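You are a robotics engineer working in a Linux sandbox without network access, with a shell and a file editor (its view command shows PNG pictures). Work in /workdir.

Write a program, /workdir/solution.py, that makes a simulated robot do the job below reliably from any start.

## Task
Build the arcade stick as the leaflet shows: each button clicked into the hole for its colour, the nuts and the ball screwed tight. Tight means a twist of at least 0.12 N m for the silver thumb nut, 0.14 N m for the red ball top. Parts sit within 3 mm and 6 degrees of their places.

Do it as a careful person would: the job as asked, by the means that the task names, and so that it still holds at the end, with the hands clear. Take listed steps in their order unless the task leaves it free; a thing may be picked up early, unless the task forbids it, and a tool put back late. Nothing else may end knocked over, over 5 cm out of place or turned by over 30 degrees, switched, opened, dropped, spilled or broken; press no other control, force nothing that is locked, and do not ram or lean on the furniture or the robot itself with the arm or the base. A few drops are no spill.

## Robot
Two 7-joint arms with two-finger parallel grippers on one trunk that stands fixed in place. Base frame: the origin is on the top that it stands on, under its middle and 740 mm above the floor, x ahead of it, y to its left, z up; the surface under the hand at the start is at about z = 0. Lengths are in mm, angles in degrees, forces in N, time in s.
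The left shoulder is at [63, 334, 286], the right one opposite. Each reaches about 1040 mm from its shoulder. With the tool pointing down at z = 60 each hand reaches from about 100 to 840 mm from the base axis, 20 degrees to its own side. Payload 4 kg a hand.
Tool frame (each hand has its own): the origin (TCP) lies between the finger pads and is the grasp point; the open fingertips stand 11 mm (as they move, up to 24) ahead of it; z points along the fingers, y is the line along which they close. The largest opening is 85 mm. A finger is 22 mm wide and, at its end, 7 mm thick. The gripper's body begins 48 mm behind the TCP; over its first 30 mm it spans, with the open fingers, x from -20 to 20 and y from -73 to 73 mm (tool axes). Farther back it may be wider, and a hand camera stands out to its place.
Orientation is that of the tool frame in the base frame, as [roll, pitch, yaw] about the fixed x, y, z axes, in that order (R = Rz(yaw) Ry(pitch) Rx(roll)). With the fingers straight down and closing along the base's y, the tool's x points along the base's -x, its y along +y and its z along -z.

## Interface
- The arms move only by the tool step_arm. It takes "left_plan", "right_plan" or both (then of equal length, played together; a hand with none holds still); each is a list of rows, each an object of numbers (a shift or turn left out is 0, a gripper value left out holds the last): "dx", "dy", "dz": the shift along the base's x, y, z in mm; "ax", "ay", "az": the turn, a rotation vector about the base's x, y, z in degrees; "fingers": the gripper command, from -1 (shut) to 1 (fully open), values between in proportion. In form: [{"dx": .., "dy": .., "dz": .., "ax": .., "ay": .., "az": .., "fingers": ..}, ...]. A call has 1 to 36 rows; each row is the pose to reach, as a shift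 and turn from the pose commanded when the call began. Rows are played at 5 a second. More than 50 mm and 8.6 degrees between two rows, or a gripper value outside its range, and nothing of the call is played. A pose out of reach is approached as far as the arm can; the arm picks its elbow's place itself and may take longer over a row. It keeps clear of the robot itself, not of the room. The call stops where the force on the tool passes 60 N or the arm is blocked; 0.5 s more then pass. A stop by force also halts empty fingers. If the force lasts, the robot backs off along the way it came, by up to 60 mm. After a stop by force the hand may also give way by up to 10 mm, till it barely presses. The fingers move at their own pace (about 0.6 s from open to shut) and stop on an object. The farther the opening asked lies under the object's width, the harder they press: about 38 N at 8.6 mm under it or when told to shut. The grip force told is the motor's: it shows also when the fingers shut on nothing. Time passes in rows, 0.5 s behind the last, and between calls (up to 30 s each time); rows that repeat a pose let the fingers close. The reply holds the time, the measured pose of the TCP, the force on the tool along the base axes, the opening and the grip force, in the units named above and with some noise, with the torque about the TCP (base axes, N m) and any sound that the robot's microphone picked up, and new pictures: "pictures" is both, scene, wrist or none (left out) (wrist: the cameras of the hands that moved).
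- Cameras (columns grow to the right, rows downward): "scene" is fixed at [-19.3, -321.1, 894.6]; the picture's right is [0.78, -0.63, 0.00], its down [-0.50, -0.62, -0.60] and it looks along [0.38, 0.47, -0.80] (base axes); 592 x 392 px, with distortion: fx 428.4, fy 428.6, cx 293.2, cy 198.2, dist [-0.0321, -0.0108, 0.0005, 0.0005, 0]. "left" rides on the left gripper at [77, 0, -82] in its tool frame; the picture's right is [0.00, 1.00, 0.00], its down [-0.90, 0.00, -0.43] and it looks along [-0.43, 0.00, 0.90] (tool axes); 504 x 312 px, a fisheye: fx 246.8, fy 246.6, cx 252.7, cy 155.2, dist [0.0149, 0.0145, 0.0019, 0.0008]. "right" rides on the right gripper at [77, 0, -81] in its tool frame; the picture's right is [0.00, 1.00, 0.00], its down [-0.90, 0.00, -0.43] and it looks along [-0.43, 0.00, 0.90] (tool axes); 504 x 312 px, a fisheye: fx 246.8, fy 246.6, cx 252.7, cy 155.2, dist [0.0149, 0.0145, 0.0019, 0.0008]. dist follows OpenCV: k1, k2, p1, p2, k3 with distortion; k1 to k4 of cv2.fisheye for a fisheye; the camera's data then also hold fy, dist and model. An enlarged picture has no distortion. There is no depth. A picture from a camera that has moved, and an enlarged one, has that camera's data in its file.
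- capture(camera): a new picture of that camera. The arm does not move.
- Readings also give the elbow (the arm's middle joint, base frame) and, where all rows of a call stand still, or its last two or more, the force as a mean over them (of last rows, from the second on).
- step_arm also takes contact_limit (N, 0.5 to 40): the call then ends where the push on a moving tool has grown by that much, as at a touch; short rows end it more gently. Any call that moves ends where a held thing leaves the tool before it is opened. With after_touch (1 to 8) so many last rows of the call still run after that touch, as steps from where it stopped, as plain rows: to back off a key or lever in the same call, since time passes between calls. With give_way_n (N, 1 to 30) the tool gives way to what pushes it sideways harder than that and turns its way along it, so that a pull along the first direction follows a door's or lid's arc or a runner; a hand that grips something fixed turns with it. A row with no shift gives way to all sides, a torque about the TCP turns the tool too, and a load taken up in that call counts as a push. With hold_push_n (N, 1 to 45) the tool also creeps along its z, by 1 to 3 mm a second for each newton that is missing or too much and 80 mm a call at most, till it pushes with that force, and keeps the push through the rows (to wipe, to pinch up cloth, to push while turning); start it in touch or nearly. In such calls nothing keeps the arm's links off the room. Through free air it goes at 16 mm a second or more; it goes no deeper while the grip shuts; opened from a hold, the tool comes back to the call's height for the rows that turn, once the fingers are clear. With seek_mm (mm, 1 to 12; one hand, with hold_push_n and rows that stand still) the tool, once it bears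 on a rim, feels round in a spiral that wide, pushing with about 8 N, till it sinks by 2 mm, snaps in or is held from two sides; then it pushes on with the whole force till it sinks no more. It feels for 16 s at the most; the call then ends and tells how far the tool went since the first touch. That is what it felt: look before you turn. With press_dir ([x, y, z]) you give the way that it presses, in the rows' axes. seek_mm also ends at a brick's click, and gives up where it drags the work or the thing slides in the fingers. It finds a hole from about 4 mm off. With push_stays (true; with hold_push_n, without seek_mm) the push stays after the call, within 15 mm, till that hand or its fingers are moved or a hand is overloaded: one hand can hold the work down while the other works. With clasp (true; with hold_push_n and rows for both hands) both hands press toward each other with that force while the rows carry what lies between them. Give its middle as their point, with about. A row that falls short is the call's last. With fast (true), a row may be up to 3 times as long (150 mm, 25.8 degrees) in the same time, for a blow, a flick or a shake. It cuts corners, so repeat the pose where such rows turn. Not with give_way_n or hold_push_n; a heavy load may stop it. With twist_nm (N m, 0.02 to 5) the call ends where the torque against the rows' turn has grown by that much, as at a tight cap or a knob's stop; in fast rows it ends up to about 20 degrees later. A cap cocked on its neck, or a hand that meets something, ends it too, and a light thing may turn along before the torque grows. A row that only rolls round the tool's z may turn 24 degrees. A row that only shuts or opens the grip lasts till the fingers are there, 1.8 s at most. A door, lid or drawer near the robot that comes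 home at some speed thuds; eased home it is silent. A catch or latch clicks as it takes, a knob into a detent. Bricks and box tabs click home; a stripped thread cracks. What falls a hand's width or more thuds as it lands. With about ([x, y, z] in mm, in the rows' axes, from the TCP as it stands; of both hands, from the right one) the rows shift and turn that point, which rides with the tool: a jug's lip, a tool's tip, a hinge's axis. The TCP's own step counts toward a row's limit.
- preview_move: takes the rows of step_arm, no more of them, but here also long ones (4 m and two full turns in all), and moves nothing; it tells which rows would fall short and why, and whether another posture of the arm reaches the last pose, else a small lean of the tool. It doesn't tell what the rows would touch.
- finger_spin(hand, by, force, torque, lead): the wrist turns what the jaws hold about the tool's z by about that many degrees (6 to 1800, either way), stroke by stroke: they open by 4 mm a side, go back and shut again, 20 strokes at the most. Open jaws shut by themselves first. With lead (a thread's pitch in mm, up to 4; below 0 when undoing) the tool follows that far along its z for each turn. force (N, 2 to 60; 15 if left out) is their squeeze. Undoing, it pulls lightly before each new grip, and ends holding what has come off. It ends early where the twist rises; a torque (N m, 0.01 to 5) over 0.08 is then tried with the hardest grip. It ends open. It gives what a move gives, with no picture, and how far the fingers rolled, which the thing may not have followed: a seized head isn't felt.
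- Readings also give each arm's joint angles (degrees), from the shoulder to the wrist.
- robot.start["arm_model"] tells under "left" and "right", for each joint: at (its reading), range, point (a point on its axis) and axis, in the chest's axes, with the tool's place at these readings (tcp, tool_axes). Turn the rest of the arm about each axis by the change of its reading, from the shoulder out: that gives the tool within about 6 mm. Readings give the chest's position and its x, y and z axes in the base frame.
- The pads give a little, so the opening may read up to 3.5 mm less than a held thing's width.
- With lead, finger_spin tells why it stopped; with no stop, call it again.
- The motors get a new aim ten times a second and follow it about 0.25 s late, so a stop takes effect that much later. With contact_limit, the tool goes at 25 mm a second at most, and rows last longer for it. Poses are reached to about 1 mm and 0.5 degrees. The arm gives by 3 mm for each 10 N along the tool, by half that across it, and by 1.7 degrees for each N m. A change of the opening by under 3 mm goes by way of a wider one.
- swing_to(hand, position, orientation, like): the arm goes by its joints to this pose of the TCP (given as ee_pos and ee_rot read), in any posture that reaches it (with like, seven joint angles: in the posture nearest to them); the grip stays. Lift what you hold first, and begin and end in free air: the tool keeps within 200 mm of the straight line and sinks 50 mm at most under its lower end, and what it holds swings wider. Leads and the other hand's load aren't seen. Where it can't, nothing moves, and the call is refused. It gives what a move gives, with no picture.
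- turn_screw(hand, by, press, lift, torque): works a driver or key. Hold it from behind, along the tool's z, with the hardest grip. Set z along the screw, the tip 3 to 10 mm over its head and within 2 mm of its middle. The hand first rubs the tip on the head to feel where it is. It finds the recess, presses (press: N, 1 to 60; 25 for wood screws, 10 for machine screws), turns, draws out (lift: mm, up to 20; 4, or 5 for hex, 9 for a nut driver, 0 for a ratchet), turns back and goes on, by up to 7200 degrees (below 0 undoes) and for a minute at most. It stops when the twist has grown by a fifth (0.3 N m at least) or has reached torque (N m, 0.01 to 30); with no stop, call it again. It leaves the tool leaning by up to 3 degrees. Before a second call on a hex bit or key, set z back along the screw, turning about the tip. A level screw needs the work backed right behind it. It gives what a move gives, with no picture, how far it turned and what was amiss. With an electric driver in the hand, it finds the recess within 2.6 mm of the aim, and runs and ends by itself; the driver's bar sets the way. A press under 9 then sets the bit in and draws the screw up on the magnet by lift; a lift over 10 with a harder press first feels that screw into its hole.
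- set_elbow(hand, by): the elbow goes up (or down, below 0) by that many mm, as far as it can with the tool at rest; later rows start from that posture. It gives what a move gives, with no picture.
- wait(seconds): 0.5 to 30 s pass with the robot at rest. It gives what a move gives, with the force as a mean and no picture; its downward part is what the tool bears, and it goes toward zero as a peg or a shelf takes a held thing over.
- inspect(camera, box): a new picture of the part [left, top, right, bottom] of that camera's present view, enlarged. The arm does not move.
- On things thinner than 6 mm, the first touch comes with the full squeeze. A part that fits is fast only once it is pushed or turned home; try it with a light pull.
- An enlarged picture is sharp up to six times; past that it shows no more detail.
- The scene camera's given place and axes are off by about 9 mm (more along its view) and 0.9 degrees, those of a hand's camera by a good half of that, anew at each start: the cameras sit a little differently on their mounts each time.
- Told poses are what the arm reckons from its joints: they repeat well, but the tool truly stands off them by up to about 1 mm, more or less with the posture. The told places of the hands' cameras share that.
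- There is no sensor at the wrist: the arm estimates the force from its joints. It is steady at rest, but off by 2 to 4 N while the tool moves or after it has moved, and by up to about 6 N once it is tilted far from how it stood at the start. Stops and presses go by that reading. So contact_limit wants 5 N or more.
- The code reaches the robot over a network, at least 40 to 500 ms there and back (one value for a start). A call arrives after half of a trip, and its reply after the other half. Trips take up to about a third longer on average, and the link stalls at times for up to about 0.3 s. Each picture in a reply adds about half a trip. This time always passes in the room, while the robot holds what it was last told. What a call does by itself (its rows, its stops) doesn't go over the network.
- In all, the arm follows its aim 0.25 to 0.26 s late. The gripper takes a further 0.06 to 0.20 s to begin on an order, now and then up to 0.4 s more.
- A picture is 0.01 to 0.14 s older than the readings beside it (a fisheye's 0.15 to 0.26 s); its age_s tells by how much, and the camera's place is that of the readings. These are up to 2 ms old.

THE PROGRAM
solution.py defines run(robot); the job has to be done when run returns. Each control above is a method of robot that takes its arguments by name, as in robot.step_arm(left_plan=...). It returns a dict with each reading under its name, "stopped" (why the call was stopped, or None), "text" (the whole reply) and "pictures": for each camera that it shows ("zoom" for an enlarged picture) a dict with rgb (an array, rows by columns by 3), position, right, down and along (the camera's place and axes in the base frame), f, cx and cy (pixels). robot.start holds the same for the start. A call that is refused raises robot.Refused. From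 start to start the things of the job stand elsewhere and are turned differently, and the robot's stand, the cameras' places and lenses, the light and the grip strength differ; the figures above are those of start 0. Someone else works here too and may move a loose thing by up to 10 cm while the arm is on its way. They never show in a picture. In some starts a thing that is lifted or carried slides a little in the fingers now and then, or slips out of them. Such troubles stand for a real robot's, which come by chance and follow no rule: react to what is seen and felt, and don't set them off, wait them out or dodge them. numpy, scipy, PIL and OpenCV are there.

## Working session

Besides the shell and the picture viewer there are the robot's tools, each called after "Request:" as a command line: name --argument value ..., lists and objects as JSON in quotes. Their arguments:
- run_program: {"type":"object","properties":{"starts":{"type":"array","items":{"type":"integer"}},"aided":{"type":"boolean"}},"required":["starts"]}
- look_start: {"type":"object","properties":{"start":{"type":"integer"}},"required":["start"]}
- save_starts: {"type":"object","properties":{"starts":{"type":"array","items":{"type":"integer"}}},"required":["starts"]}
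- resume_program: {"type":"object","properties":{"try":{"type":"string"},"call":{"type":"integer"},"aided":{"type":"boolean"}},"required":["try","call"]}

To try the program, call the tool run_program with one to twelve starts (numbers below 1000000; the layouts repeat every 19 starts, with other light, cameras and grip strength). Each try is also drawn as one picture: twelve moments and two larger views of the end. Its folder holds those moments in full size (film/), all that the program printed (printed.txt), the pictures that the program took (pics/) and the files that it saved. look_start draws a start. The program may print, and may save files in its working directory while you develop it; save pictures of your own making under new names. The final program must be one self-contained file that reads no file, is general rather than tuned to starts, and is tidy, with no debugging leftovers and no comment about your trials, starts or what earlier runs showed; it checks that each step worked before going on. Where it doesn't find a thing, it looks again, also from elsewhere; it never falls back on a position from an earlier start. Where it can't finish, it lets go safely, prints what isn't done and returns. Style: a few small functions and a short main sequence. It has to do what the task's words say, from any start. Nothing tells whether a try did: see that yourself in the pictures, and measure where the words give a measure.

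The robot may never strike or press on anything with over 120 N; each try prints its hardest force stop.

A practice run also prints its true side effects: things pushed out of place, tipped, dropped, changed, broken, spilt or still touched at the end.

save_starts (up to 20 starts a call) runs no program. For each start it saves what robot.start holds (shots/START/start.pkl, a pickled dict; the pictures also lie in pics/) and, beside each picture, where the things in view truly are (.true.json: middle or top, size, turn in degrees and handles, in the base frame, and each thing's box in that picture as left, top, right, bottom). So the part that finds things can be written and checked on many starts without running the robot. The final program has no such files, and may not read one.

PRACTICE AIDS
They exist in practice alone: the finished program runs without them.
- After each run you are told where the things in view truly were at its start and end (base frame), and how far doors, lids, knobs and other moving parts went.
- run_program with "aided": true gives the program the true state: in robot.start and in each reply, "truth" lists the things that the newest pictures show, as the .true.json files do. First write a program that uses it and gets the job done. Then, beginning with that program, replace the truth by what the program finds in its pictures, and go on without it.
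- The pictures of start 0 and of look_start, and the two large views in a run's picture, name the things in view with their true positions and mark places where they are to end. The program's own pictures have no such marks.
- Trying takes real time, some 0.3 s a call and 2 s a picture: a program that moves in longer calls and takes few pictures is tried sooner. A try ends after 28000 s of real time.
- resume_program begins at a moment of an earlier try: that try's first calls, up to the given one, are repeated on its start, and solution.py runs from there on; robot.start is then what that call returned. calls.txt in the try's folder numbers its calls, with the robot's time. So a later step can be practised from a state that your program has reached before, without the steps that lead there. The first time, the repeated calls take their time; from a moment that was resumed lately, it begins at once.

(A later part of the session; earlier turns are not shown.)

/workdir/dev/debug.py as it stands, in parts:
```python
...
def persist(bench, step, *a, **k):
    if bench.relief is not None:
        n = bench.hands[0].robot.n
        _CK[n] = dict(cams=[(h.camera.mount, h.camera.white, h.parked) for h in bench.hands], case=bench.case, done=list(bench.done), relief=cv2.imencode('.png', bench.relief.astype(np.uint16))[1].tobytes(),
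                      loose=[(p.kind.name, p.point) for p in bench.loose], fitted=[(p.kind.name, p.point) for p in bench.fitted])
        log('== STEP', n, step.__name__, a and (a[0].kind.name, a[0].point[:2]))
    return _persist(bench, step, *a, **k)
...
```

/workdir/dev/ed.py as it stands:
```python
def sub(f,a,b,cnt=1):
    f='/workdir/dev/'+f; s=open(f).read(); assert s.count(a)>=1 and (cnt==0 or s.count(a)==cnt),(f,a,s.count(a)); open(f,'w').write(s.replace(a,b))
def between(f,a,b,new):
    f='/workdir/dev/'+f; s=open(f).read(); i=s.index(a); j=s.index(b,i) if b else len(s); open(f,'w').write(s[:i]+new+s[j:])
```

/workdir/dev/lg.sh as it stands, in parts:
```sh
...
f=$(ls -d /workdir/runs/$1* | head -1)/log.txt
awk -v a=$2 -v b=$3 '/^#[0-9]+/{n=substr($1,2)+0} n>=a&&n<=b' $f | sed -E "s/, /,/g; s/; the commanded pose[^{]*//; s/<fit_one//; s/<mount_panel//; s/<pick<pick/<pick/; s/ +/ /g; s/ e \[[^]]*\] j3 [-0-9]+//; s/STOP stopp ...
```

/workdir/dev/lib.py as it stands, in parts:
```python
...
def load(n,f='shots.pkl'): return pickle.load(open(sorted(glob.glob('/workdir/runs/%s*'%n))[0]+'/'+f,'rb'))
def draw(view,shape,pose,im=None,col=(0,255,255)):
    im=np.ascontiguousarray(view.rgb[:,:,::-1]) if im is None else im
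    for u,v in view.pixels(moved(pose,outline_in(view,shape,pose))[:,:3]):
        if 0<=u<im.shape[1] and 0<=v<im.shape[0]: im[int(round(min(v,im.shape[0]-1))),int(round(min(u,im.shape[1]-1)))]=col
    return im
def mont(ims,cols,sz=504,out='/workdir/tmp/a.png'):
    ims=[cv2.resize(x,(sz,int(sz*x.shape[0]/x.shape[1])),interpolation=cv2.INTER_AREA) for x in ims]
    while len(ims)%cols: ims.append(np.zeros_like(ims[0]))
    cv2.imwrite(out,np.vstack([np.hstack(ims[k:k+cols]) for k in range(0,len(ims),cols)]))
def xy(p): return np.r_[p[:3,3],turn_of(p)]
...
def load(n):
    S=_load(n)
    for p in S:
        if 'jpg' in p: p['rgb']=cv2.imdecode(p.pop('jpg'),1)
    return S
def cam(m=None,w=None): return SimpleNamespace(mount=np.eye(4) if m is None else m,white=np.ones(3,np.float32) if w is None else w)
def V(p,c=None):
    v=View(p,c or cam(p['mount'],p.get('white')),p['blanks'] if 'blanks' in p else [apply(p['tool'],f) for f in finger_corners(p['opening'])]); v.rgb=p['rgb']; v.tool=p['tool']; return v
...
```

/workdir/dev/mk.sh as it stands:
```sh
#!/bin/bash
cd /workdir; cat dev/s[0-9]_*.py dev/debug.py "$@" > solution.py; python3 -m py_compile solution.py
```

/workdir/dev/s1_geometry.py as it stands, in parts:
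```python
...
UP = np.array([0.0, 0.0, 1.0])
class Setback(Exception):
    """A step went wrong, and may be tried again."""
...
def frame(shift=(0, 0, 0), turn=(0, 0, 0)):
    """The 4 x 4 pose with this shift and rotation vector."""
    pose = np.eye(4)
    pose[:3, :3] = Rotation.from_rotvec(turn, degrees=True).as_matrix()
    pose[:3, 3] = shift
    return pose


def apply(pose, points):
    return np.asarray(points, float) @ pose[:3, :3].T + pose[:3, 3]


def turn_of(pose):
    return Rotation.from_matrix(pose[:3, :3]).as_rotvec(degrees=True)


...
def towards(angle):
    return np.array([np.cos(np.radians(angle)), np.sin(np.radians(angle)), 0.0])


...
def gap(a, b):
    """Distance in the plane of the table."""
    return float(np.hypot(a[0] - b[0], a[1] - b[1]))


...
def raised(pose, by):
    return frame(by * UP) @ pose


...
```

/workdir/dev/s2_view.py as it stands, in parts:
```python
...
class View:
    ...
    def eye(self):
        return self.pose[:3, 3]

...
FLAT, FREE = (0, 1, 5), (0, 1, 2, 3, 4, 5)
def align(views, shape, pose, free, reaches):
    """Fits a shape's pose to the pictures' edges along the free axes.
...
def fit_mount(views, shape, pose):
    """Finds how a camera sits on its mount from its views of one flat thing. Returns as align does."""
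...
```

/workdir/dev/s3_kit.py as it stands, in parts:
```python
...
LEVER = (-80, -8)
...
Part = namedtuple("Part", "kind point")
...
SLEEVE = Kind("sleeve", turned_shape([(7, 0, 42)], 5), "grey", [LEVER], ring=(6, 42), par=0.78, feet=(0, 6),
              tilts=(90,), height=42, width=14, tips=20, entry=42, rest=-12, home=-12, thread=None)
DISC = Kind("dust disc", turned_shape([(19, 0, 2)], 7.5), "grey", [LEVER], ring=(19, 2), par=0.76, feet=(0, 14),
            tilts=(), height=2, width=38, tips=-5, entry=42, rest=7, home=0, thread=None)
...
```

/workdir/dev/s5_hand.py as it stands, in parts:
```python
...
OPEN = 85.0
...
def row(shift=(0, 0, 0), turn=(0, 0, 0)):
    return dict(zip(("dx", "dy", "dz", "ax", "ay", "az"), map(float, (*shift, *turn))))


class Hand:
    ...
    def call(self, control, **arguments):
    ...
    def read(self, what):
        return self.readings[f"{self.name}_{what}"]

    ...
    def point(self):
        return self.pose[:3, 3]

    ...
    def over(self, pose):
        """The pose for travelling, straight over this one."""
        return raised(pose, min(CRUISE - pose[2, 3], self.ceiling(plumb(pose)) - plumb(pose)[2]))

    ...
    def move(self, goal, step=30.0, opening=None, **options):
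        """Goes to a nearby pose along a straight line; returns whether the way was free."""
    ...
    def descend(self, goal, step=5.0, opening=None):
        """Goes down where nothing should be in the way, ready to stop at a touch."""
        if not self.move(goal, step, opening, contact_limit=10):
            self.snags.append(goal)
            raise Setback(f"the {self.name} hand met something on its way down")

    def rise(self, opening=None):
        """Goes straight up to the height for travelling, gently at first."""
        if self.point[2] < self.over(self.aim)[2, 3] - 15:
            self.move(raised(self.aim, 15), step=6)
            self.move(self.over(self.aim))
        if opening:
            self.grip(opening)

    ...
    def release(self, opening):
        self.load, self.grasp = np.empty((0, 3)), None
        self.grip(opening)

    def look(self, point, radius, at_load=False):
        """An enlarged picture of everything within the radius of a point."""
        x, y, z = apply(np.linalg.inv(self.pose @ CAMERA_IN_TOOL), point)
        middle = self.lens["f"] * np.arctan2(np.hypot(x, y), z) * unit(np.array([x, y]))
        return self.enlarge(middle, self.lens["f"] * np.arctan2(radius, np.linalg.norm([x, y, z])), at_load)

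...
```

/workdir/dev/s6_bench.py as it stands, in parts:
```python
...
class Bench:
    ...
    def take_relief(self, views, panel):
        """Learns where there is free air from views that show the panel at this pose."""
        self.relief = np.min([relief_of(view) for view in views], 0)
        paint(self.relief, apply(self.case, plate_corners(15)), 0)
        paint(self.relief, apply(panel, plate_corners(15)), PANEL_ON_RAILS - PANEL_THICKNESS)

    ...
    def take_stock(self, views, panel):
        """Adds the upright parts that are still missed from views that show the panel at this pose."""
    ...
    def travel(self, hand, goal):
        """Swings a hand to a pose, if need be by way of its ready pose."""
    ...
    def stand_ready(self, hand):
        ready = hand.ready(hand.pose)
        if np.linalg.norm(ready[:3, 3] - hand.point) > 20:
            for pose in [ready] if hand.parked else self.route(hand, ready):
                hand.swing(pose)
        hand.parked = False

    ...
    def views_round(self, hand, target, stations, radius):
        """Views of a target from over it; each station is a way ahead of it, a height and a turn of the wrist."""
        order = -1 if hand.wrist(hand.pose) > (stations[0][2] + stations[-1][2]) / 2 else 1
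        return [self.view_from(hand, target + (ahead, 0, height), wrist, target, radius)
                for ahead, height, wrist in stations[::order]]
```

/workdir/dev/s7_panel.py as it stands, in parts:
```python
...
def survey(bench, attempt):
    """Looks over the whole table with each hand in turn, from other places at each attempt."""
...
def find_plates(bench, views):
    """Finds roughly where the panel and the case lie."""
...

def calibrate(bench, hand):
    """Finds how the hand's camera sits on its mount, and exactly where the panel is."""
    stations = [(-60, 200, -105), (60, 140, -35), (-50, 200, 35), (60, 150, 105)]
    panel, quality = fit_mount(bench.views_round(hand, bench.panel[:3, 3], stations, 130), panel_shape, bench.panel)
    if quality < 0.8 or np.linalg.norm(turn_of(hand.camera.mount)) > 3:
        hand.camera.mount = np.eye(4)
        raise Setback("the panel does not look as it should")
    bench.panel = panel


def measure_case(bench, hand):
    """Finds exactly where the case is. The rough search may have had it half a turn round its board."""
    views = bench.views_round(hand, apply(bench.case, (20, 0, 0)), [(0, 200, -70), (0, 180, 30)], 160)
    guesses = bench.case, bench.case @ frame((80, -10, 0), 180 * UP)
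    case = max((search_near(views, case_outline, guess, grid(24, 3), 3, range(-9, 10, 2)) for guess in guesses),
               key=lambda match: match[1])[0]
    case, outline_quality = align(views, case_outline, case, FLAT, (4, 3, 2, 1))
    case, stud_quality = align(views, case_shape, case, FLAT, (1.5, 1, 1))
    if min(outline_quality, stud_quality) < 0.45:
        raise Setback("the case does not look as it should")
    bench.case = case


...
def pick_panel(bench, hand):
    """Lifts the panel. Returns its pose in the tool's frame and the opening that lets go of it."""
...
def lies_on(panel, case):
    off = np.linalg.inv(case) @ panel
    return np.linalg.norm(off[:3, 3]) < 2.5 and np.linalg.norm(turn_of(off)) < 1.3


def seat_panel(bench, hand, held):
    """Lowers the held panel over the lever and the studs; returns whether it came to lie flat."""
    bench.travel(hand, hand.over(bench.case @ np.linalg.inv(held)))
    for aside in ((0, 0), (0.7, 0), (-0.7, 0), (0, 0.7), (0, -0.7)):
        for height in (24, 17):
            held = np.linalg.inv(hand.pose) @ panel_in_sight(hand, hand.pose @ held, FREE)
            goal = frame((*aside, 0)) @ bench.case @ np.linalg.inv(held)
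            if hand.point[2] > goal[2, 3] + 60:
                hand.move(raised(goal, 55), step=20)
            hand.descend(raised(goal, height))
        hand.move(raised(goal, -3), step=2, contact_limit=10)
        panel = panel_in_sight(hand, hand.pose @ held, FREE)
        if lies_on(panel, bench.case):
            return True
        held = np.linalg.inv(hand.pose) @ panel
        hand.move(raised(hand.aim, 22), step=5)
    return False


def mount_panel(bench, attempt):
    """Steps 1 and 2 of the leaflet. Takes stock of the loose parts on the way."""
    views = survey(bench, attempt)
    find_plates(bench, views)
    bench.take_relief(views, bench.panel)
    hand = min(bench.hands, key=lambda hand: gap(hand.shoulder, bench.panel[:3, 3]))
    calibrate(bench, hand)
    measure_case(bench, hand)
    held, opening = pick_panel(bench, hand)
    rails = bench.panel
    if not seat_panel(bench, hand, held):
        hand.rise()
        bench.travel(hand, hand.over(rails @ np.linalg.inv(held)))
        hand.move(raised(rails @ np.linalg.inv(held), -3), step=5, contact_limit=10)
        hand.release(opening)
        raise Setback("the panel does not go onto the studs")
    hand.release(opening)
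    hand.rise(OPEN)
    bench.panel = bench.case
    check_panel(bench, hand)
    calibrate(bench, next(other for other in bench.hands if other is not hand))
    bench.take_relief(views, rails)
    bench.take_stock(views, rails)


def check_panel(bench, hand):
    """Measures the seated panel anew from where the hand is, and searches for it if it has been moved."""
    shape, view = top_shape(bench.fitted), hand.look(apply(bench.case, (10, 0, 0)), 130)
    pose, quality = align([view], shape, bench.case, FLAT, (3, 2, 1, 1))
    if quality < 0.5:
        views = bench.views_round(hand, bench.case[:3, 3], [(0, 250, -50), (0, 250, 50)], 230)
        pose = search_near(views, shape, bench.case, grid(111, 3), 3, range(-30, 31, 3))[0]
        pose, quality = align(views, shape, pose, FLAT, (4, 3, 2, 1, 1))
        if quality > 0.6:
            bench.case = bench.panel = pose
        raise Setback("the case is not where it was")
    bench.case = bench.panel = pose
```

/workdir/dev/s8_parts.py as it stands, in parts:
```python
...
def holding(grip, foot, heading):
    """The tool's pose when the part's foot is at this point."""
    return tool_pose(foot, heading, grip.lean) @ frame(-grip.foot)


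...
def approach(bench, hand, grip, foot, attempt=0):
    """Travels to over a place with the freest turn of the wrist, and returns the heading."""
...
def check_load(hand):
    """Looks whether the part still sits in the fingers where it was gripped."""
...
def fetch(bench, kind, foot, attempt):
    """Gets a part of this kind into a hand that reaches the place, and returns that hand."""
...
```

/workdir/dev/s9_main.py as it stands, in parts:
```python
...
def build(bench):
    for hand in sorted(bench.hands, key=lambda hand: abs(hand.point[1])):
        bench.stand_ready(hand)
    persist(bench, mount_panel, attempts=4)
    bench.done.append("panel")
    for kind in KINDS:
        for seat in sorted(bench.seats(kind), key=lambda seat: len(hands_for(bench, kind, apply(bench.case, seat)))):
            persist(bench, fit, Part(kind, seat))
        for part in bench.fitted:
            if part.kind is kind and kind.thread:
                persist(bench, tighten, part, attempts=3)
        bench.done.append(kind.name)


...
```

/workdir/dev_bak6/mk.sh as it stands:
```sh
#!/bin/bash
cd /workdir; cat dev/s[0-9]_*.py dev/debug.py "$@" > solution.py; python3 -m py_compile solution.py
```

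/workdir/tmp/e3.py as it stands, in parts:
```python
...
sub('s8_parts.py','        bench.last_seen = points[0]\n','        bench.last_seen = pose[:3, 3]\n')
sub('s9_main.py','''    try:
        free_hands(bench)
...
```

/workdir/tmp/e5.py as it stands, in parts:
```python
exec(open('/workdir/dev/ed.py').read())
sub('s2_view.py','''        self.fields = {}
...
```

```bash
cd /workdir && for d in runs/026_* runs/028_*; do echo -n "${d#runs/} heard: $(grep -o "'heard': '[^']*'" $d/log.txt | sort | uniq -c | tr -s ' ' | tr '\n' ' ') z: "; grep "^ *click " $d/log.txt | awk '{printf "%s ", $NF}'; echo; done | cut -c1-200; grep -n "click<\|click " runs/028_start116/log.txt | sed -n 41,52p | sed -E "s/, /,/g; s/ +/ /g; s/ e \[[^]]*\] j3 [-0-9]+//; s/; the commanded pose[^{]*//" | cut -c1-240
```

```text
026_start101 heard:  12 'heard': 'snap'  z: -0.9 -0.9 -0.6 -0.2 0.1 -0.9 0.5 -0.8 0.7 0.7 -0.4 0.4 
026_start102 heard:  12 'heard': 'snap'  z: -0.7 -0.5 -0.4 -0.6 0.8 -0.4 0.8 -0.3 -0.4 0.6 -0.5 -0.7 
026_start103 heard:  1 'heard': 'pop'  12 'heard': 'snap'  z: 0.4 0.3 0.4 -0.0 0.2 0.3 0.4 1.4 0.4 1.1 0.1 1.2 
026_start104 heard:  12 'heard': 'snap'  z: -0.2 -0.2 -0.3 -0.3 1.1 0.8 -0.2 1.0 1.1 -0.3 -0.6 1.0 
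026_start105 heard:  12 'heard': 'snap'  z: -0.7 -0.0 -0.5 -0.5 -0.8 -0.5 -0.4 0.5 -0.8 0.6 -0.7 -0.5 
026_start106 heard:  12 'heard': 'snap'  z: -0.3 0.5 -0.2 -0.4 -0.2 -0.2 -0.3 0.9 -0.3 0.9 1.1 0.8 
026_start107 heard:  12 'heard': 'snap'  z: -0.1 -0.1 -0.3 -0.3 0.8 0.9 -0.2 -0.2 -0.2 -0.2 -0.2 -0.3 
026_start108 heard:  12 'heard': 'snap'  z: -1.1 -0.7 -0.8 -0.6 -0.6 -0.8 -0.9 0.5 -0.7 -0.6 -0.6 -0.9 
026_start109 heard:  z: 
026_start110 heard:  1 'heard': 'pop'  12 'heard': 'snap'  z: -0.0 -0.6 -0.7 -0.6 -0.4 -0.4 -0.4 -0.3 -0.4 -0.4 -0.7 -0.5 
026_start111 heard:  12 'heard': 'snap'  z: -0.3 -0.3 -0.4 -0.5 1.1 -0.2 -0.2 -0.6 -0.4 -0.4 -0.3 0.7 
026_start112 heard:  12 'heard': 'snap'  z: -0.4 -0.2 -0.4 -0.2 0.7 -0.3 -0.1 -0.4 0.8 -0.3 -0.3 1.0 
028_start109 heard:  12 'heard': 'snap'  z: -0.4 -0.3 -0.3 -0.6 0.5 -0.5 -0.7 0.7 -0.5 0.7 -0.3 -0.7 
028_start113 heard:  12 'heard': 'snap'  z: -0.6 -0.5 -0.5 -0.6 -0.5 0.8 0.9 -0.3 -0.5 -0.4 -0.5 -0.5 
028_start114 heard:  12 'heard': 'snap'  z: -0.2 -0.2 0.4 -0.2 1.3 -0.2 -0.1 1.0 0.1 -0.0 -0.2 -0.2 
028_start115 heard:  12 'heard': 'snap'  z: -0.2 -0.4 -0.2 -0.2 0.8 1.0 1.1 -0.4 0.9 -0.4 1.1 -0.2 
028_start116 heard:  1 'heard': 'pop'  12 'heard': 'snap'  1 'heard': 'thud'  z: -0.1 -0.0 -0.2 0.7 0.8 0.6 -0.0 -0.0 -0.1 -0.1 1.1 -0.1 
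028_start117 heard:  12 'heard': 'snap'  z: -1.3 -1.3 -1.0 -0.3 0.3 -0.8 -0.6 0.6 0.7 0.9 0.9 0.7 
028_start118 heard:  12 'heard': 'snap'  z: -0.3 -0.5 -0.3 -0.4 -0.4 1.1 -0.6 0.7 -0.3 -0.4 0.8 -0.3 
028_start119 heard:  12 'heard': 'snap'  z: -0.6 -0.6 -0.5 -0.5 -0.5 -0.4 -0.6 -0.4 -0.4 -0.5 -0.5 0.2 
028_start121 heard:  1 'heard': 'pop'  12 'heard': 'snap'  z: -0.7 -0.7 -0.8 -0.8 0.5 0.4 0.5 -0.8 -0.8 0.9 -0.4 -0.5 
028_start124 heard:  12 'heard': 'snap'  z: -0.3 -0.2 -1.0 0.1 -0.2 -0.4 -0.3 0.8 -0.2 0.7 -0.2 -0.5 
028_start128 heard:  1 'heard': 'pop'  12 'heard': 'snap'  z: -0.5 -0.3 -0.3 -0.4 0.4 -0.4 -0.5 0.8 -0.4 0.6 -0.5 0.6 
028_start131 heard:  z: 
904:#748 click<fit r t 2504.7 [292.7,183.2,101.0] [179.8,-0.3,-174.4] F [2.5,-1.0,0.1] w 38.8 0.1 j7 119 
905:#749 grip<click<fit r t 2506.2 [292.7,183.0,100.5] [179.9,-0.4,-174.4] F [1.8,-1.6,0.3] w 0.0 23.9 j7 119 
906:#750 click<fit r t 2508.7 [292.4,183.2,85.6] [179.8,-0.4,-174.4] F [2.9,-3.3,8.1] w 0.0 24.1 j7 119 {'heard': 'snap'}
907:#751 press<click<fit r t 2510.2 [292.2,183.3,85.6] [179.9,0.0,-174.4] F [0.9,-6.0,17.5] w 0.0 24.3 j7 118 
908: click fit z -0.1
1042:#868 click<fit l t 2807.3 [293.2,140.5,100.5] [-180.0,-0.1,-173.9] F [1.4,-0.2,-1.4] w 38.8 0.1 j7 133 
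1043:#869 grip<click<fit l t 2808.8 [293.1,140.5,100.2] [-180.0,-0.1,-173.9] F [1.6,-0.2,-1.6] w 0.0 24.3 j7 133 
1044:#870 click<fit l t 2811.3 [292.6,140.6,85.6] [-180.0,-0.1,-173.9] F [1.3,0.3,6.3] w 0.0 20.1 j7 132 {'heard': 'snap'}
1045:#871 press<click<fit l t 2812.9 [292.6,140.5,85.6] [-180.0,-0.2,-173.9] F [-0.5,1.7,17.8] w 0.0 19.8 j7 133 
1046: click fit z -0.1
1077:#895 click<fit l t 2868.9 [328.1,180.6,100.4] [180.0,12.1,135.6] F [0.6,-0.3,-0.1] w 39.1 0.0 j7 -150 
1078:#896 grip<click<fit l t 2870.4 [328.4,180.7,100.0] [180.0,12.1,135.6] F [0.8,-0.1,-0.1] w 0.0 22.5 j7 -150 
```

```bash
cd /workdir && cat > tmp/t73.py <<'E'
exec(open('/workdir/dev/lib.py').read())
S=load('028_start131'); idx=[i for i,p in enumerate(S) if 'views_round<calibrate' in p['tag'] or 'calibrate' in p['tag']]; print(idx)
c=cam(); vs=[V(S[i],c) for i in idx[4:8]]
r=fit_mount(vs,panel_shape,frame((269.94,94.71,52),(0,0,-89.45))); print(xy(r[0]),r[1],xy(c.mount))
print([round(align([v],panel_shape,r[0],FLAT,(1,))[1],2) for v in vs])
ims=[draw(v,panel_shape,r[0],col=(0,0,255)) for v in vs]
S=load('028_start109'); idx=[i for i,p in enumerate(S) if 895<=p['call']<=912]; print([(i,S[i]['call'],S[i]['tag']) for i in idx])
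ims+=[np.ascontiguousarray(S[i]['rgb'][:,:,::-1]) for i in (idx[0],idx[1],idx[-2],idx[-1])]
mont(ims,4,400)
E
python3 tmp/t73.py; grep -h "fit_mount" runs/02[68]_*/log.txt | awk '{for(i=1;i<=NF;i++) if($i ~ /^q/) printf "%s ", $i}'
```

```text
[12, 13, 14, 15, 32, 33, 34, 35]
[270.61  94.15  52.    -0.    -0.   -90.57] 0.7742663656884876 [ 4.84  0.56  6.26  0.48 -0.35  0.2 ]
[np.float64(0.68), np.float64(0.88), np.float64(0.87), np.float64(0.68)]
[(129, 899, 'check_load<insert<fit'), (130, 900, 'check_panel<insert<fit'), (131, 910, 'check_panel<visit<fit'), (132, 911, 'check_panel<is_seated<fit'), (133, 912, 'is_seated<fit')]
q0.96 q0.98 q1.00 q0.95 q1.00 q0.99 q1.00 q0.98 q1.00 q0.99 q0.93 q0.91 q0.93 q0.99 q1.00 q0.82 q1.00 q0.85 q1.00 q0.99 q0.99 q0.99 q0.95 q0.99 q0.99 q0.85 q0.99 q0.99 q0.99 q0.98 q0.99 q0.98 q0.99 q0.98 q0.95 q1.00 q1.00 q0.99 q0.83 q0.94 q0.99 q0.99 q0.97 q1.00 q0.96 q0.99 q0.99 q0.94 q0.78 
```

View /workdir/tmp/a.png

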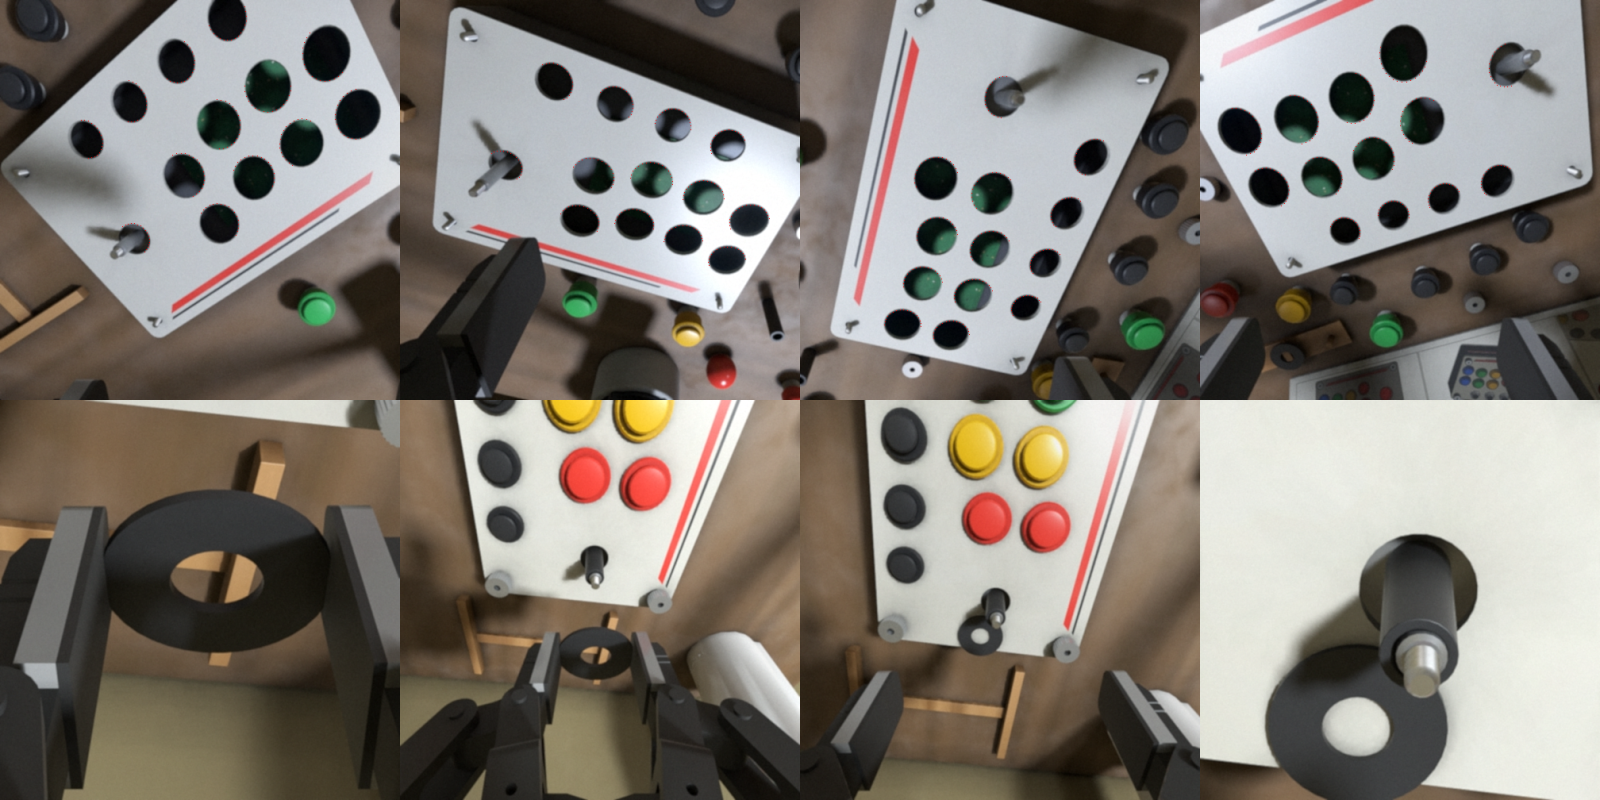

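```bash
cd /workdir && c(){ grep -v "shot\|COLOUR\|pinpoint identify" | sed -E "s/, /,/g; s/ +/ /g; s/ e \[[^]]*\] j3 [-0-9]+//; s/; the commanded pose[^{]*//; s/STOP stopped in row [0-9]+ \([a-z ]+\):/STOP/; s/the force on the tool changed by as much as was asked/touch/" | cut -c1-${W:-250}; }; for s in 026_start103 026_start110 028_start116 028_start121 028_start128; do echo "--- $s"; grep -B3 -A4 "'pop'" runs/$s/log.txt | c; done
```

```text
--- 026_start103
#803 descend<lower<insert r t 2140.0 [295.9,62.0,104.1] [-179.9,12.3,103.7] F [-2.5,1.2,1.5] w 33.3 28.2 j7 33 
#804 lower<insert<fit r t 2142.8 [295.4,61.9,78.6] [-179.7,12.3,103.8] F [-5.7,0.4,2.5] w 33.3 29.0 j7 33 
 lower insert<fit blue button True off [-0.33 0.12 -1.59]
#805 grip<release<insert r t 2143.9 [296.0,62.1,78.3] [-179.7,12.3,103.8] F [-1.6,0.7,1.0] w 38.9 0.1 j7 33 {'heard': 'pop'}
#806 click<fit r t 2145.0 [295.8,62.8,100.4] [-179.8,12.2,103.8] F [-2.8,0.7,0.5] w 38.9 0.0 j7 33 
#807 grip<click<fit r t 2146.2 [295.8,62.8,100.3] [-179.8,12.2,103.7] F [-2.8,-0.1,0.4] w 0.0 23.3 j7 33 
#808 click<fit r t 2148.6 [296.2,63.3,87.0] [-179.7,12.2,103.8] F [-2.7,0.4,2.4] w 0.0 19.1 j7 33 STOP touch{'heard': 'snap'}
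#809 press<click<fit r t 2149.7 [296.2,63.4,86.9] [-179.9,12.1,103.7] F [-3.3,-2.9,18.5] w 0.0 18.8 j7 33 
--- 026_start110
#609 descend<lower<insert l t 1943.2 [383.1,223.3,102.8] [179.9,-0.3,176.7] F [0.6,-1.3,-0.9] w 27.1 31.7 j7 161 
#610 lower<insert<fit l t 1946.0 [384.4,223.3,77.3] [180.0,-0.2,176.6] F [1.2,-2.5,-0.4] w 27.1 32.2 j7 158 
 lower insert<fit black button True off [ 0.85 -0.16 -1.8 ]
#611 grip<release<insert l t 1947.3 [383.7,224.1,77.2] [179.9,-0.2,176.6] F [-1.0,-2.5,-1.0] w 32.9 0.0 j7 158 {'heard': 'pop'}
#612 click<fit l t 1948.5 [384.2,223.7,100.8] [180.0,-0.1,176.6] F [-0.9,-0.3,-0.7] w 32.9 0.1 j7 158 
#613 grip<click<fit l t 1949.7 [384.1,223.6,100.7] [180.0,-0.2,176.6] F [0.1,0.4,-0.1] w 0.0 25.6 j7 158 
#614 click<fit l t 1951.9 [384.0,223.5,85.2] [180.0,-0.1,176.6] F [-2.1,0.6,5.9] w 0.0 26.4 j7 158 {'heard': 'snap'}
#615 press<click<fit l t 1953.2 [384.0,223.5,85.0] [180.0,-0.1,176.6] F [-3.4,2.2,19.6] w 0.0 21.9 j7 158 
--- 028_start116
#865 descend<lower<insert l t 2800.9 [293.0,141.3,102.0] [179.7,-0.2,-173.8] F [1.9,-1.9,-1.8] w 33.2 30.0 j7 133 
#866 lower<insert<fit l t 2804.1 [293.4,140.6,76.6] [179.7,-0.2,-173.8] F [1.7,-0.2,-1.0] w 33.2 29.6 j7 133 
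 lower insert<fit green button True off [ 0.08 0.05 -2.1 ]
#867 grip<release<insert l t 2805.6 [293.4,140.5,77.8] [179.9,0.0,-173.9] F [2.7,0.7,2.8] w 38.8 0.8 j7 133 {'heard': 'pop'}
#868 click<fit l t 2807.3 [293.2,140.5,100.5] [-180.0,-0.1,-173.9] F [1.4,-0.2,-1.4] w 38.8 0.1 j7 133 
#869 grip<click<fit l t 2808.8 [293.1,140.5,100.2] [-180.0,-0.1,-173.9] F [1.6,-0.2,-1.6] w 0.0 24.3 j7 133 
#870 click<fit l t 2811.3 [292.6,140.6,85.6] [-180.0,-0.1,-173.9] F [1.3,0.3,6.3] w 0.0 20.1 j7 132 {'heard': 'snap'}
#871 press<click<fit l t 2812.9 [292.6,140.5,85.6] [-180.0,-0.2,-173.9] F [-0.5,1.7,17.8] w 0.0 19.8 j7 133 
--- 028_start121
#760 descend<lower<insert r t 2423.2 [256.6,23.4,101.8] [179.6,-0.2,106.0] F [0.2,-0.5,0.4] w 33.1 43.1 j7 44 
#761 lower<insert<fit r t 2426.2 [256.7,23.1,76.6] [-179.9,-0.2,106.0] F [0.3,0.7,0.7] w 33.1 42.3 j7 44 
 lower insert<fit yellow button True off [ 0.31 -0.7 -2.1 ]
#762 grip<release<insert r t 2427.5 [256.9,23.3,76.5] [-179.8,-0.2,106.0] F [1.7,0.2,0.7] w 38.4 0.0 j7 44 {'heard': 'pop'}
#763 click<fit r t 2429.0 [256.3,23.1,100.4] [-179.8,-0.3,106.0] F [0.8,0.4,-0.5] w 38.9 0.1 j7 44 
#764 grip<click<fit r t 2430.3 [256.4,23.2,100.5] [-179.8,-0.2,106.0] F [0.7,0.4,-0.3] w 0.0 34.2 j7 44 
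#765 click<fit r t 2432.7 [256.6,23.6,85.0] [-179.8,-0.3,106.0] F [0.1,-0.7,7.0] w 0.0 34.4 j7 44 {'heard': 'snap'}
#766 press<click<fit r t 2434.0 [256.6,23.6,84.9] [-179.8,-0.4,106.0] F [-1.1,-3.4,17.8] w 0.0 34.9 j7 44 
--- 028_start128
#825 descend<lower<insert r t 2321.2 [244.4,-2.9,104.0] [179.8,12.0,105.2] F [-0.3,0.1,-0.7] w 33.3 31.0 j7 30 
#826 lower<insert<fit r t 2324.1 [244.4,-3.0,78.6] [179.8,12.0,105.2] F [-0.7,0.1,-1.0] w 33.3 30.9 j7 30 
 lower insert<fit blue button True off [ 0.1 -0.1 -1.41]
#827 grip<release<insert r t 2325.6 [245.0,-2.4,78.5] [179.8,12.0,105.2] F [-0.1,-0.3,-1.9] w 38.7 0.0 j7 30 {'heard': 'pop'}
#828 click<fit r t 2326.9 [244.5,-2.0,100.4] [179.8,11.9,105.2] F [0.7,0.0,-1.3] w 38.7 0.0 j7 30 
#829 grip<click<fit r t 2328.1 [244.7,-2.1,100.3] [179.8,11.9,105.2] F [0.4,0.4,-1.4] w 0.0 26.1 j7 30 
#830 click<fit r t 2330.4 [244.9,-1.3,86.4] [179.7,11.8,105.2] F [0.7,0.2,8.9] w 0.0 26.5 j7 30 {'heard': 'snap'}
#831 press<click<fit r t 2331.7 [244.9,-1.4,86.3] [179.7,11.7,105.1] F [-0.3,-1.9,18.2] w 0.0 21.7 j7 30 
```

```bash
cd /workdir && for d in runs/026_* runs/028_*; do echo -n "${d#runs/} "; grep -B4 "lower insert<fit dust" $d/log.txt | grep -o "^#[0-9]* [a-z<]*\| w [0-9.]* [0-9.]*\|off .*\|STOP stopped in row [0-9]*" | tr '\n' ' ' | sed 's/<lower<insert//g; s/<insert<fit//g; s/STOP stopped in//g; s/  */ /g' | cut -c1-230; echo; done
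```

```text
026_start101 #889 shot #890 descend w 36.8 29.8 #891 lower w 36.8 29.5 off [-0.33 -0.08 -1.7 ] 

026_start102 #859 shot #860 descend w 37.5 42.0 #861 lower w 37.5 42.4 off [ 0.73 -0.34 -1. ] 

026_start103 #865 descend w 37.0 28.8 #866 lower w 37.0 28.9 row 12 #867 press w 37.0 28.6 #868 press w 37.0 28.8 row 3 off [-1.21 -1.7 0.01] 

026_start104 #916 descend w 38.0 26.7 #917 lower w 38.0 26.8 row 11 #918 press w 38.0 26.7 #919 press w 38.0 27.1 off [ 2.36 4.23 -0.98] 

026_start105 #857 shot #858 descend w 37.6 41.7 #859 lower w 37.6 41.8 off [ 0.06 0.33 -1.9 ] 

026_start106 #846 descend w 36.7 33.5 #847 lower w 36.7 33.2 row 13 #848 press w 36.7 33.1 #849 press w 36.4 33.4 row 3 off [-2.11 0.04 -0.71] 

026_start107 #854 descend w 36.6 36.2 #855 lower w 36.6 37.3 row 12 #856 press w 36.6 36.8 #857 press w 36.6 36.4 row 3 off [-1.8 1.84 -0.21] 

026_start108 #863 descend w 37.2 35.2 #864 lower w 37.2 35.3 row 13 #865 press w 37.2 35.7 #866 press w 37.2 36.4 row 3 off [-1.97 0.47 0.78] 

026_start109 
026_start110 #898 descend w 37.6 31.7 #899 lower w 37.6 31.8 row 12 #900 press w 37.6 31.9 #901 press w 37.6 31.4 row 3 off [-1.91 -0.94 -0.6 ] 

026_start111 #887 descend w 36.9 36.6 #888 lower w 36.9 36.8 row 11 #889 press w 36.9 36.7 #890 press w 36.9 36.6 row 3 off [-2.73 0.04 0.1 ] 

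026_start112 #1393 shot #1394 descend w 37.1 20.4 #1395 lower w 37.1 20.2 off [ 0.1 -0.86 -0.9 ] 

028_start109 #901 descend w 36.6 20.8 #902 lower w 36.6 20.7 row 11 #903 press w 36.6 20.3 #904 press w 21.5 20.6 row 3 off [ 1.31 -0.35 11.59] 

028_start113 #922 descend w 37.4 45.1 #923 lower w 37.4 45.0 row 10 #924 press w 37.4 44.7 #925 press w 37.4 44.8 row 3 off [-2.38 -1.72 -0.62] 

028_start114 #868 descend w 37.6 25.8 #869 lower w 37.6 25.5 row 12 #870 press w 37.6 25.7 #871 press w 37.6 25.7 row 3 off [ 1.31 -2.36 -0.9 ] 

028_start115 #911 shot #912 descend w 36.7 33.0 #913 lower w 36.7 32.1 off [-0.25 -0.95 0.3 ] 

028_start116 #1013 descend w 36.9 29.8 #1014 lower w 36.9 29.8 row 12 #1015 press w 36.9 29.7 #1016 press w 36.9 29.9 row 3 off [-1.78 -3.11 -0.68] 

028_start117 #904 shot #905 descend w 37.2 42.0 #906 lower w 37.2 42.1 off [ 0.28 1.16 -0.7 ] 

028_start118 #869 descend w 37.1 35.7 #870 lower w 37.1 35.5 row 12 #871 press w 37.1 36.2 #872 press w 37.1 36.1 row 3 off [ 0.32 0.21 -0.78] 

028_start119 #891 shot #892 descend w 37.6 20.6 #893 lower w 37.6 20.7 off [-0.18 0.09 -0.39] 

028_start121 #929 shot #930 descend w 36.7 42.2 #931 lower w 36.7 42.1 off [-0.15 0.19 -1.4 ] 

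028_start124 #962 shot #963 descend w 37.5 34.1 #964 lower w 37.5 34.0 off [-0.8 0.38 -1.3 ] 

028_start128 #886 descend w 36.8 31.6 #887 lower w 36.8 31.5 row 12 #888 press w 36.8 32.1 #889 press w 36.8 31.3 row 3 off [-3.29 0.3 -0.11] 

028_start131 
```

```bash
cd /workdir && cp -r dev dev_bak7 && python3 - <<'E'
exec(open('dev/ed.py').read())
f='s7_panel.py'
between(f,'def calibrate(','def measure_case(','''def calibrate(bench, hand, attempt):
    """Finds how the hand's camera sits on its mount, and exactly where the panel is."""
    stations = [(-60, 200, -105), (60, 140, -35), (-50, 200, 35), (60, 150, 105)]
    views = bench.views_round(hand, bench.panel[:3, 3], np.add(stations, (0, 10 * attempt, 10 * attempt)), 130)
    panel, quality = fit_mount(views, panel_shape, bench.panel)
    if quality < 0.65 or np.linalg.norm(turn_of(hand.camera.mount)) > 3:
        hand.camera.mount = np.eye(4)
        raise Setback("the panel does not look as it should")
    bench.panel = panel


''')
sub(f,'''    """Lowers the held panel over the lever and the studs; returns whether it came to lie flat."""''','''    """Lowers the held panel over the lever and the studs until it lies flat."""''')
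sub(f,'''        if lies_on(panel, bench.case):
            return True
''','''        if lies_on(panel, bench.case):
            return
''')
between(f,'''    return False


def mount_panel(''','def check_panel(','''    raise Setback("the panel does not go onto the studs")


def return_panel(bench, hand, held, opening):
    """Lays the held panel back on its rails."""
    goal = bench.panel @ np.linalg.inv(held)
    hand.rise()
    bench.travel(hand, hand.over(goal))
    hand.move(raised(goal, -3), step=5, contact_limit=10)
    hand.release(opening)


def mount_panel(bench, attempt):
    """Steps 1 and 2 of the leaflet. Returns the hand that did it, the first views, and the panel's pose in them."""
    views = survey(bench, attempt)
    find_plates(bench, views)
    bench.take_relief(views, bench.panel)
    hand = min(bench.hands, key=lambda hand: gap(hand.shoulder, bench.panel[:3, 3]))
    calibrate(bench, hand, attempt)
    measure_case(bench, hand)
    held, opening = pick_panel(bench, hand)
    try:
        seat_panel(bench, hand, held)
    except Setback:
        if len(hand.load):
            return_panel(bench, hand, held, opening)
        raise
    hand.release(opening)
    hand.rise(OPEN)
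    rails, bench.panel = bench.panel, bench.case
    return hand, views, rails


''')
sub('s9_main.py','''    persist(bench, mount_panel, attempts=4)
    bench.done.append("panel")
''','''    hand, views, rails = persist(bench, mount_panel, attempts=4)
    persist(bench, calibrate, next(other for other in bench.hands if other is not hand), attempts=4)
    bench.done.append("panel")
    bench.take_relief(views, rails)
    bench.take_stock(views, rails)
''')
sub('debug.py',"a and (a[0].kind.name, a[0].point[:2]))","a and isinstance(a[0], Part) and (a[0].kind.name, a[0].point[:2]))")
E
cat > dev/x_disc.py <<'E'

def build(bench):
    for hand in sorted(bench.hands, key=lambda hand: abs(hand.point[1])):
        bench.stand_ready(hand)
    hand, views, rails = persist(bench, mount_panel, attempts=4)
    persist(bench, calibrate, next(other for other in bench.hands if other is not hand), attempts=4)
    bench.take_relief(views, rails); bench.take_stock(views, rails)
    seat = np.array([*LEVER, 0.0])
    persist(bench, fit, Part(SLEEVE, seat))
    foot = apply(bench.case, seat + DISC.rest * UP)
    hand = fetch(bench, DISC, foot, 0)
    heading = approach(bench, hand, hand.grasp, foot, 0)
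    check_load(hand); check_panel(bench, hand)
    goal0 = holding(hand.grasp, apply(bench.case, seat + DISC.rest * UP), heading)
    hand.descend(raised(goal0, 43))
    print('grip', hand.read('grip_force'), hand.name, 'lean', hand.grasp.lean)
    for force in (4, 6, 10):
        for k in range(7):
            goal = frame(1.5 * towards(k * 360 / 7)) @ goal0
            hand.move(raised(goal, 28), step=3)
            hand.move(raised(goal, -2), step=1.2, contact_limit=6)
            z0 = hand.point[2] - goal[2, 3]; t0 = hand.readings['time']; how = ''
            if z0 > 2.5:
                r = hand.call('step_arm', **{f'{hand.name}_plan': [row()] * 3}, hold_push_n=force, press_dir=[0, 0, -1], seek_mm=4); how = (r['stopped'] or '')[-45:]
            print(force, k, 'z0 %.1f' % z0, 'off', np.round(hand.point - goal0[:3, 3], 1), 'w', hand.opening, 'tilt %.1f' % np.linalg.norm(turn_of(hand.pose @ np.linalg.inv(goal0))), 'F', hand.read('force'), 'dt %.0f' % (hand.readings['time'] - t0), how)
            if hand.opening < 34: return
            up = hand.aim.copy(); up[2, 3] = goal0[2, 3] + 30
            hand.move(up, step=3)
            if hand.opening < 34: print('toggled on the way up'); return
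            hand.move(raised(goal0, 30), step=3)
        hand.look(apply(hand.pose, hand.grasp.foot), 32, at_load=True)
    hand.move(raised(goal0, 60), step=3)
def withdraw(bench, attempt): pass
E
dev/mk.sh dev/x_disc.py; sed -n '/^def mount_panel/,/^def check_panel/p' dev/s7_panel.py | head -30
```

```text
def mount_panel(bench, attempt):
    """Steps 1 and 2 of the leaflet. Returns the hand that did it, the first views, and the panel's pose in them."""
    views = survey(bench, attempt)
    find_plates(bench, views)
    bench.take_relief(views, bench.panel)
    hand = min(bench.hands, key=lambda hand: gap(hand.shoulder, bench.panel[:3, 3]))
    calibrate(bench, hand, attempt)
    measure_case(bench, hand)
    held, opening = pick_panel(bench, hand)
    try:
        seat_panel(bench, hand, held)
    except Setback:
        if len(hand.load):
            return_panel(bench, hand, held, opening)
        raise
    hand.release(opening)
    hand.rise(OPEN)
    rails, bench.panel = bench.panel, bench.case
    return hand, views, rails


def check_panel(bench, hand):
```

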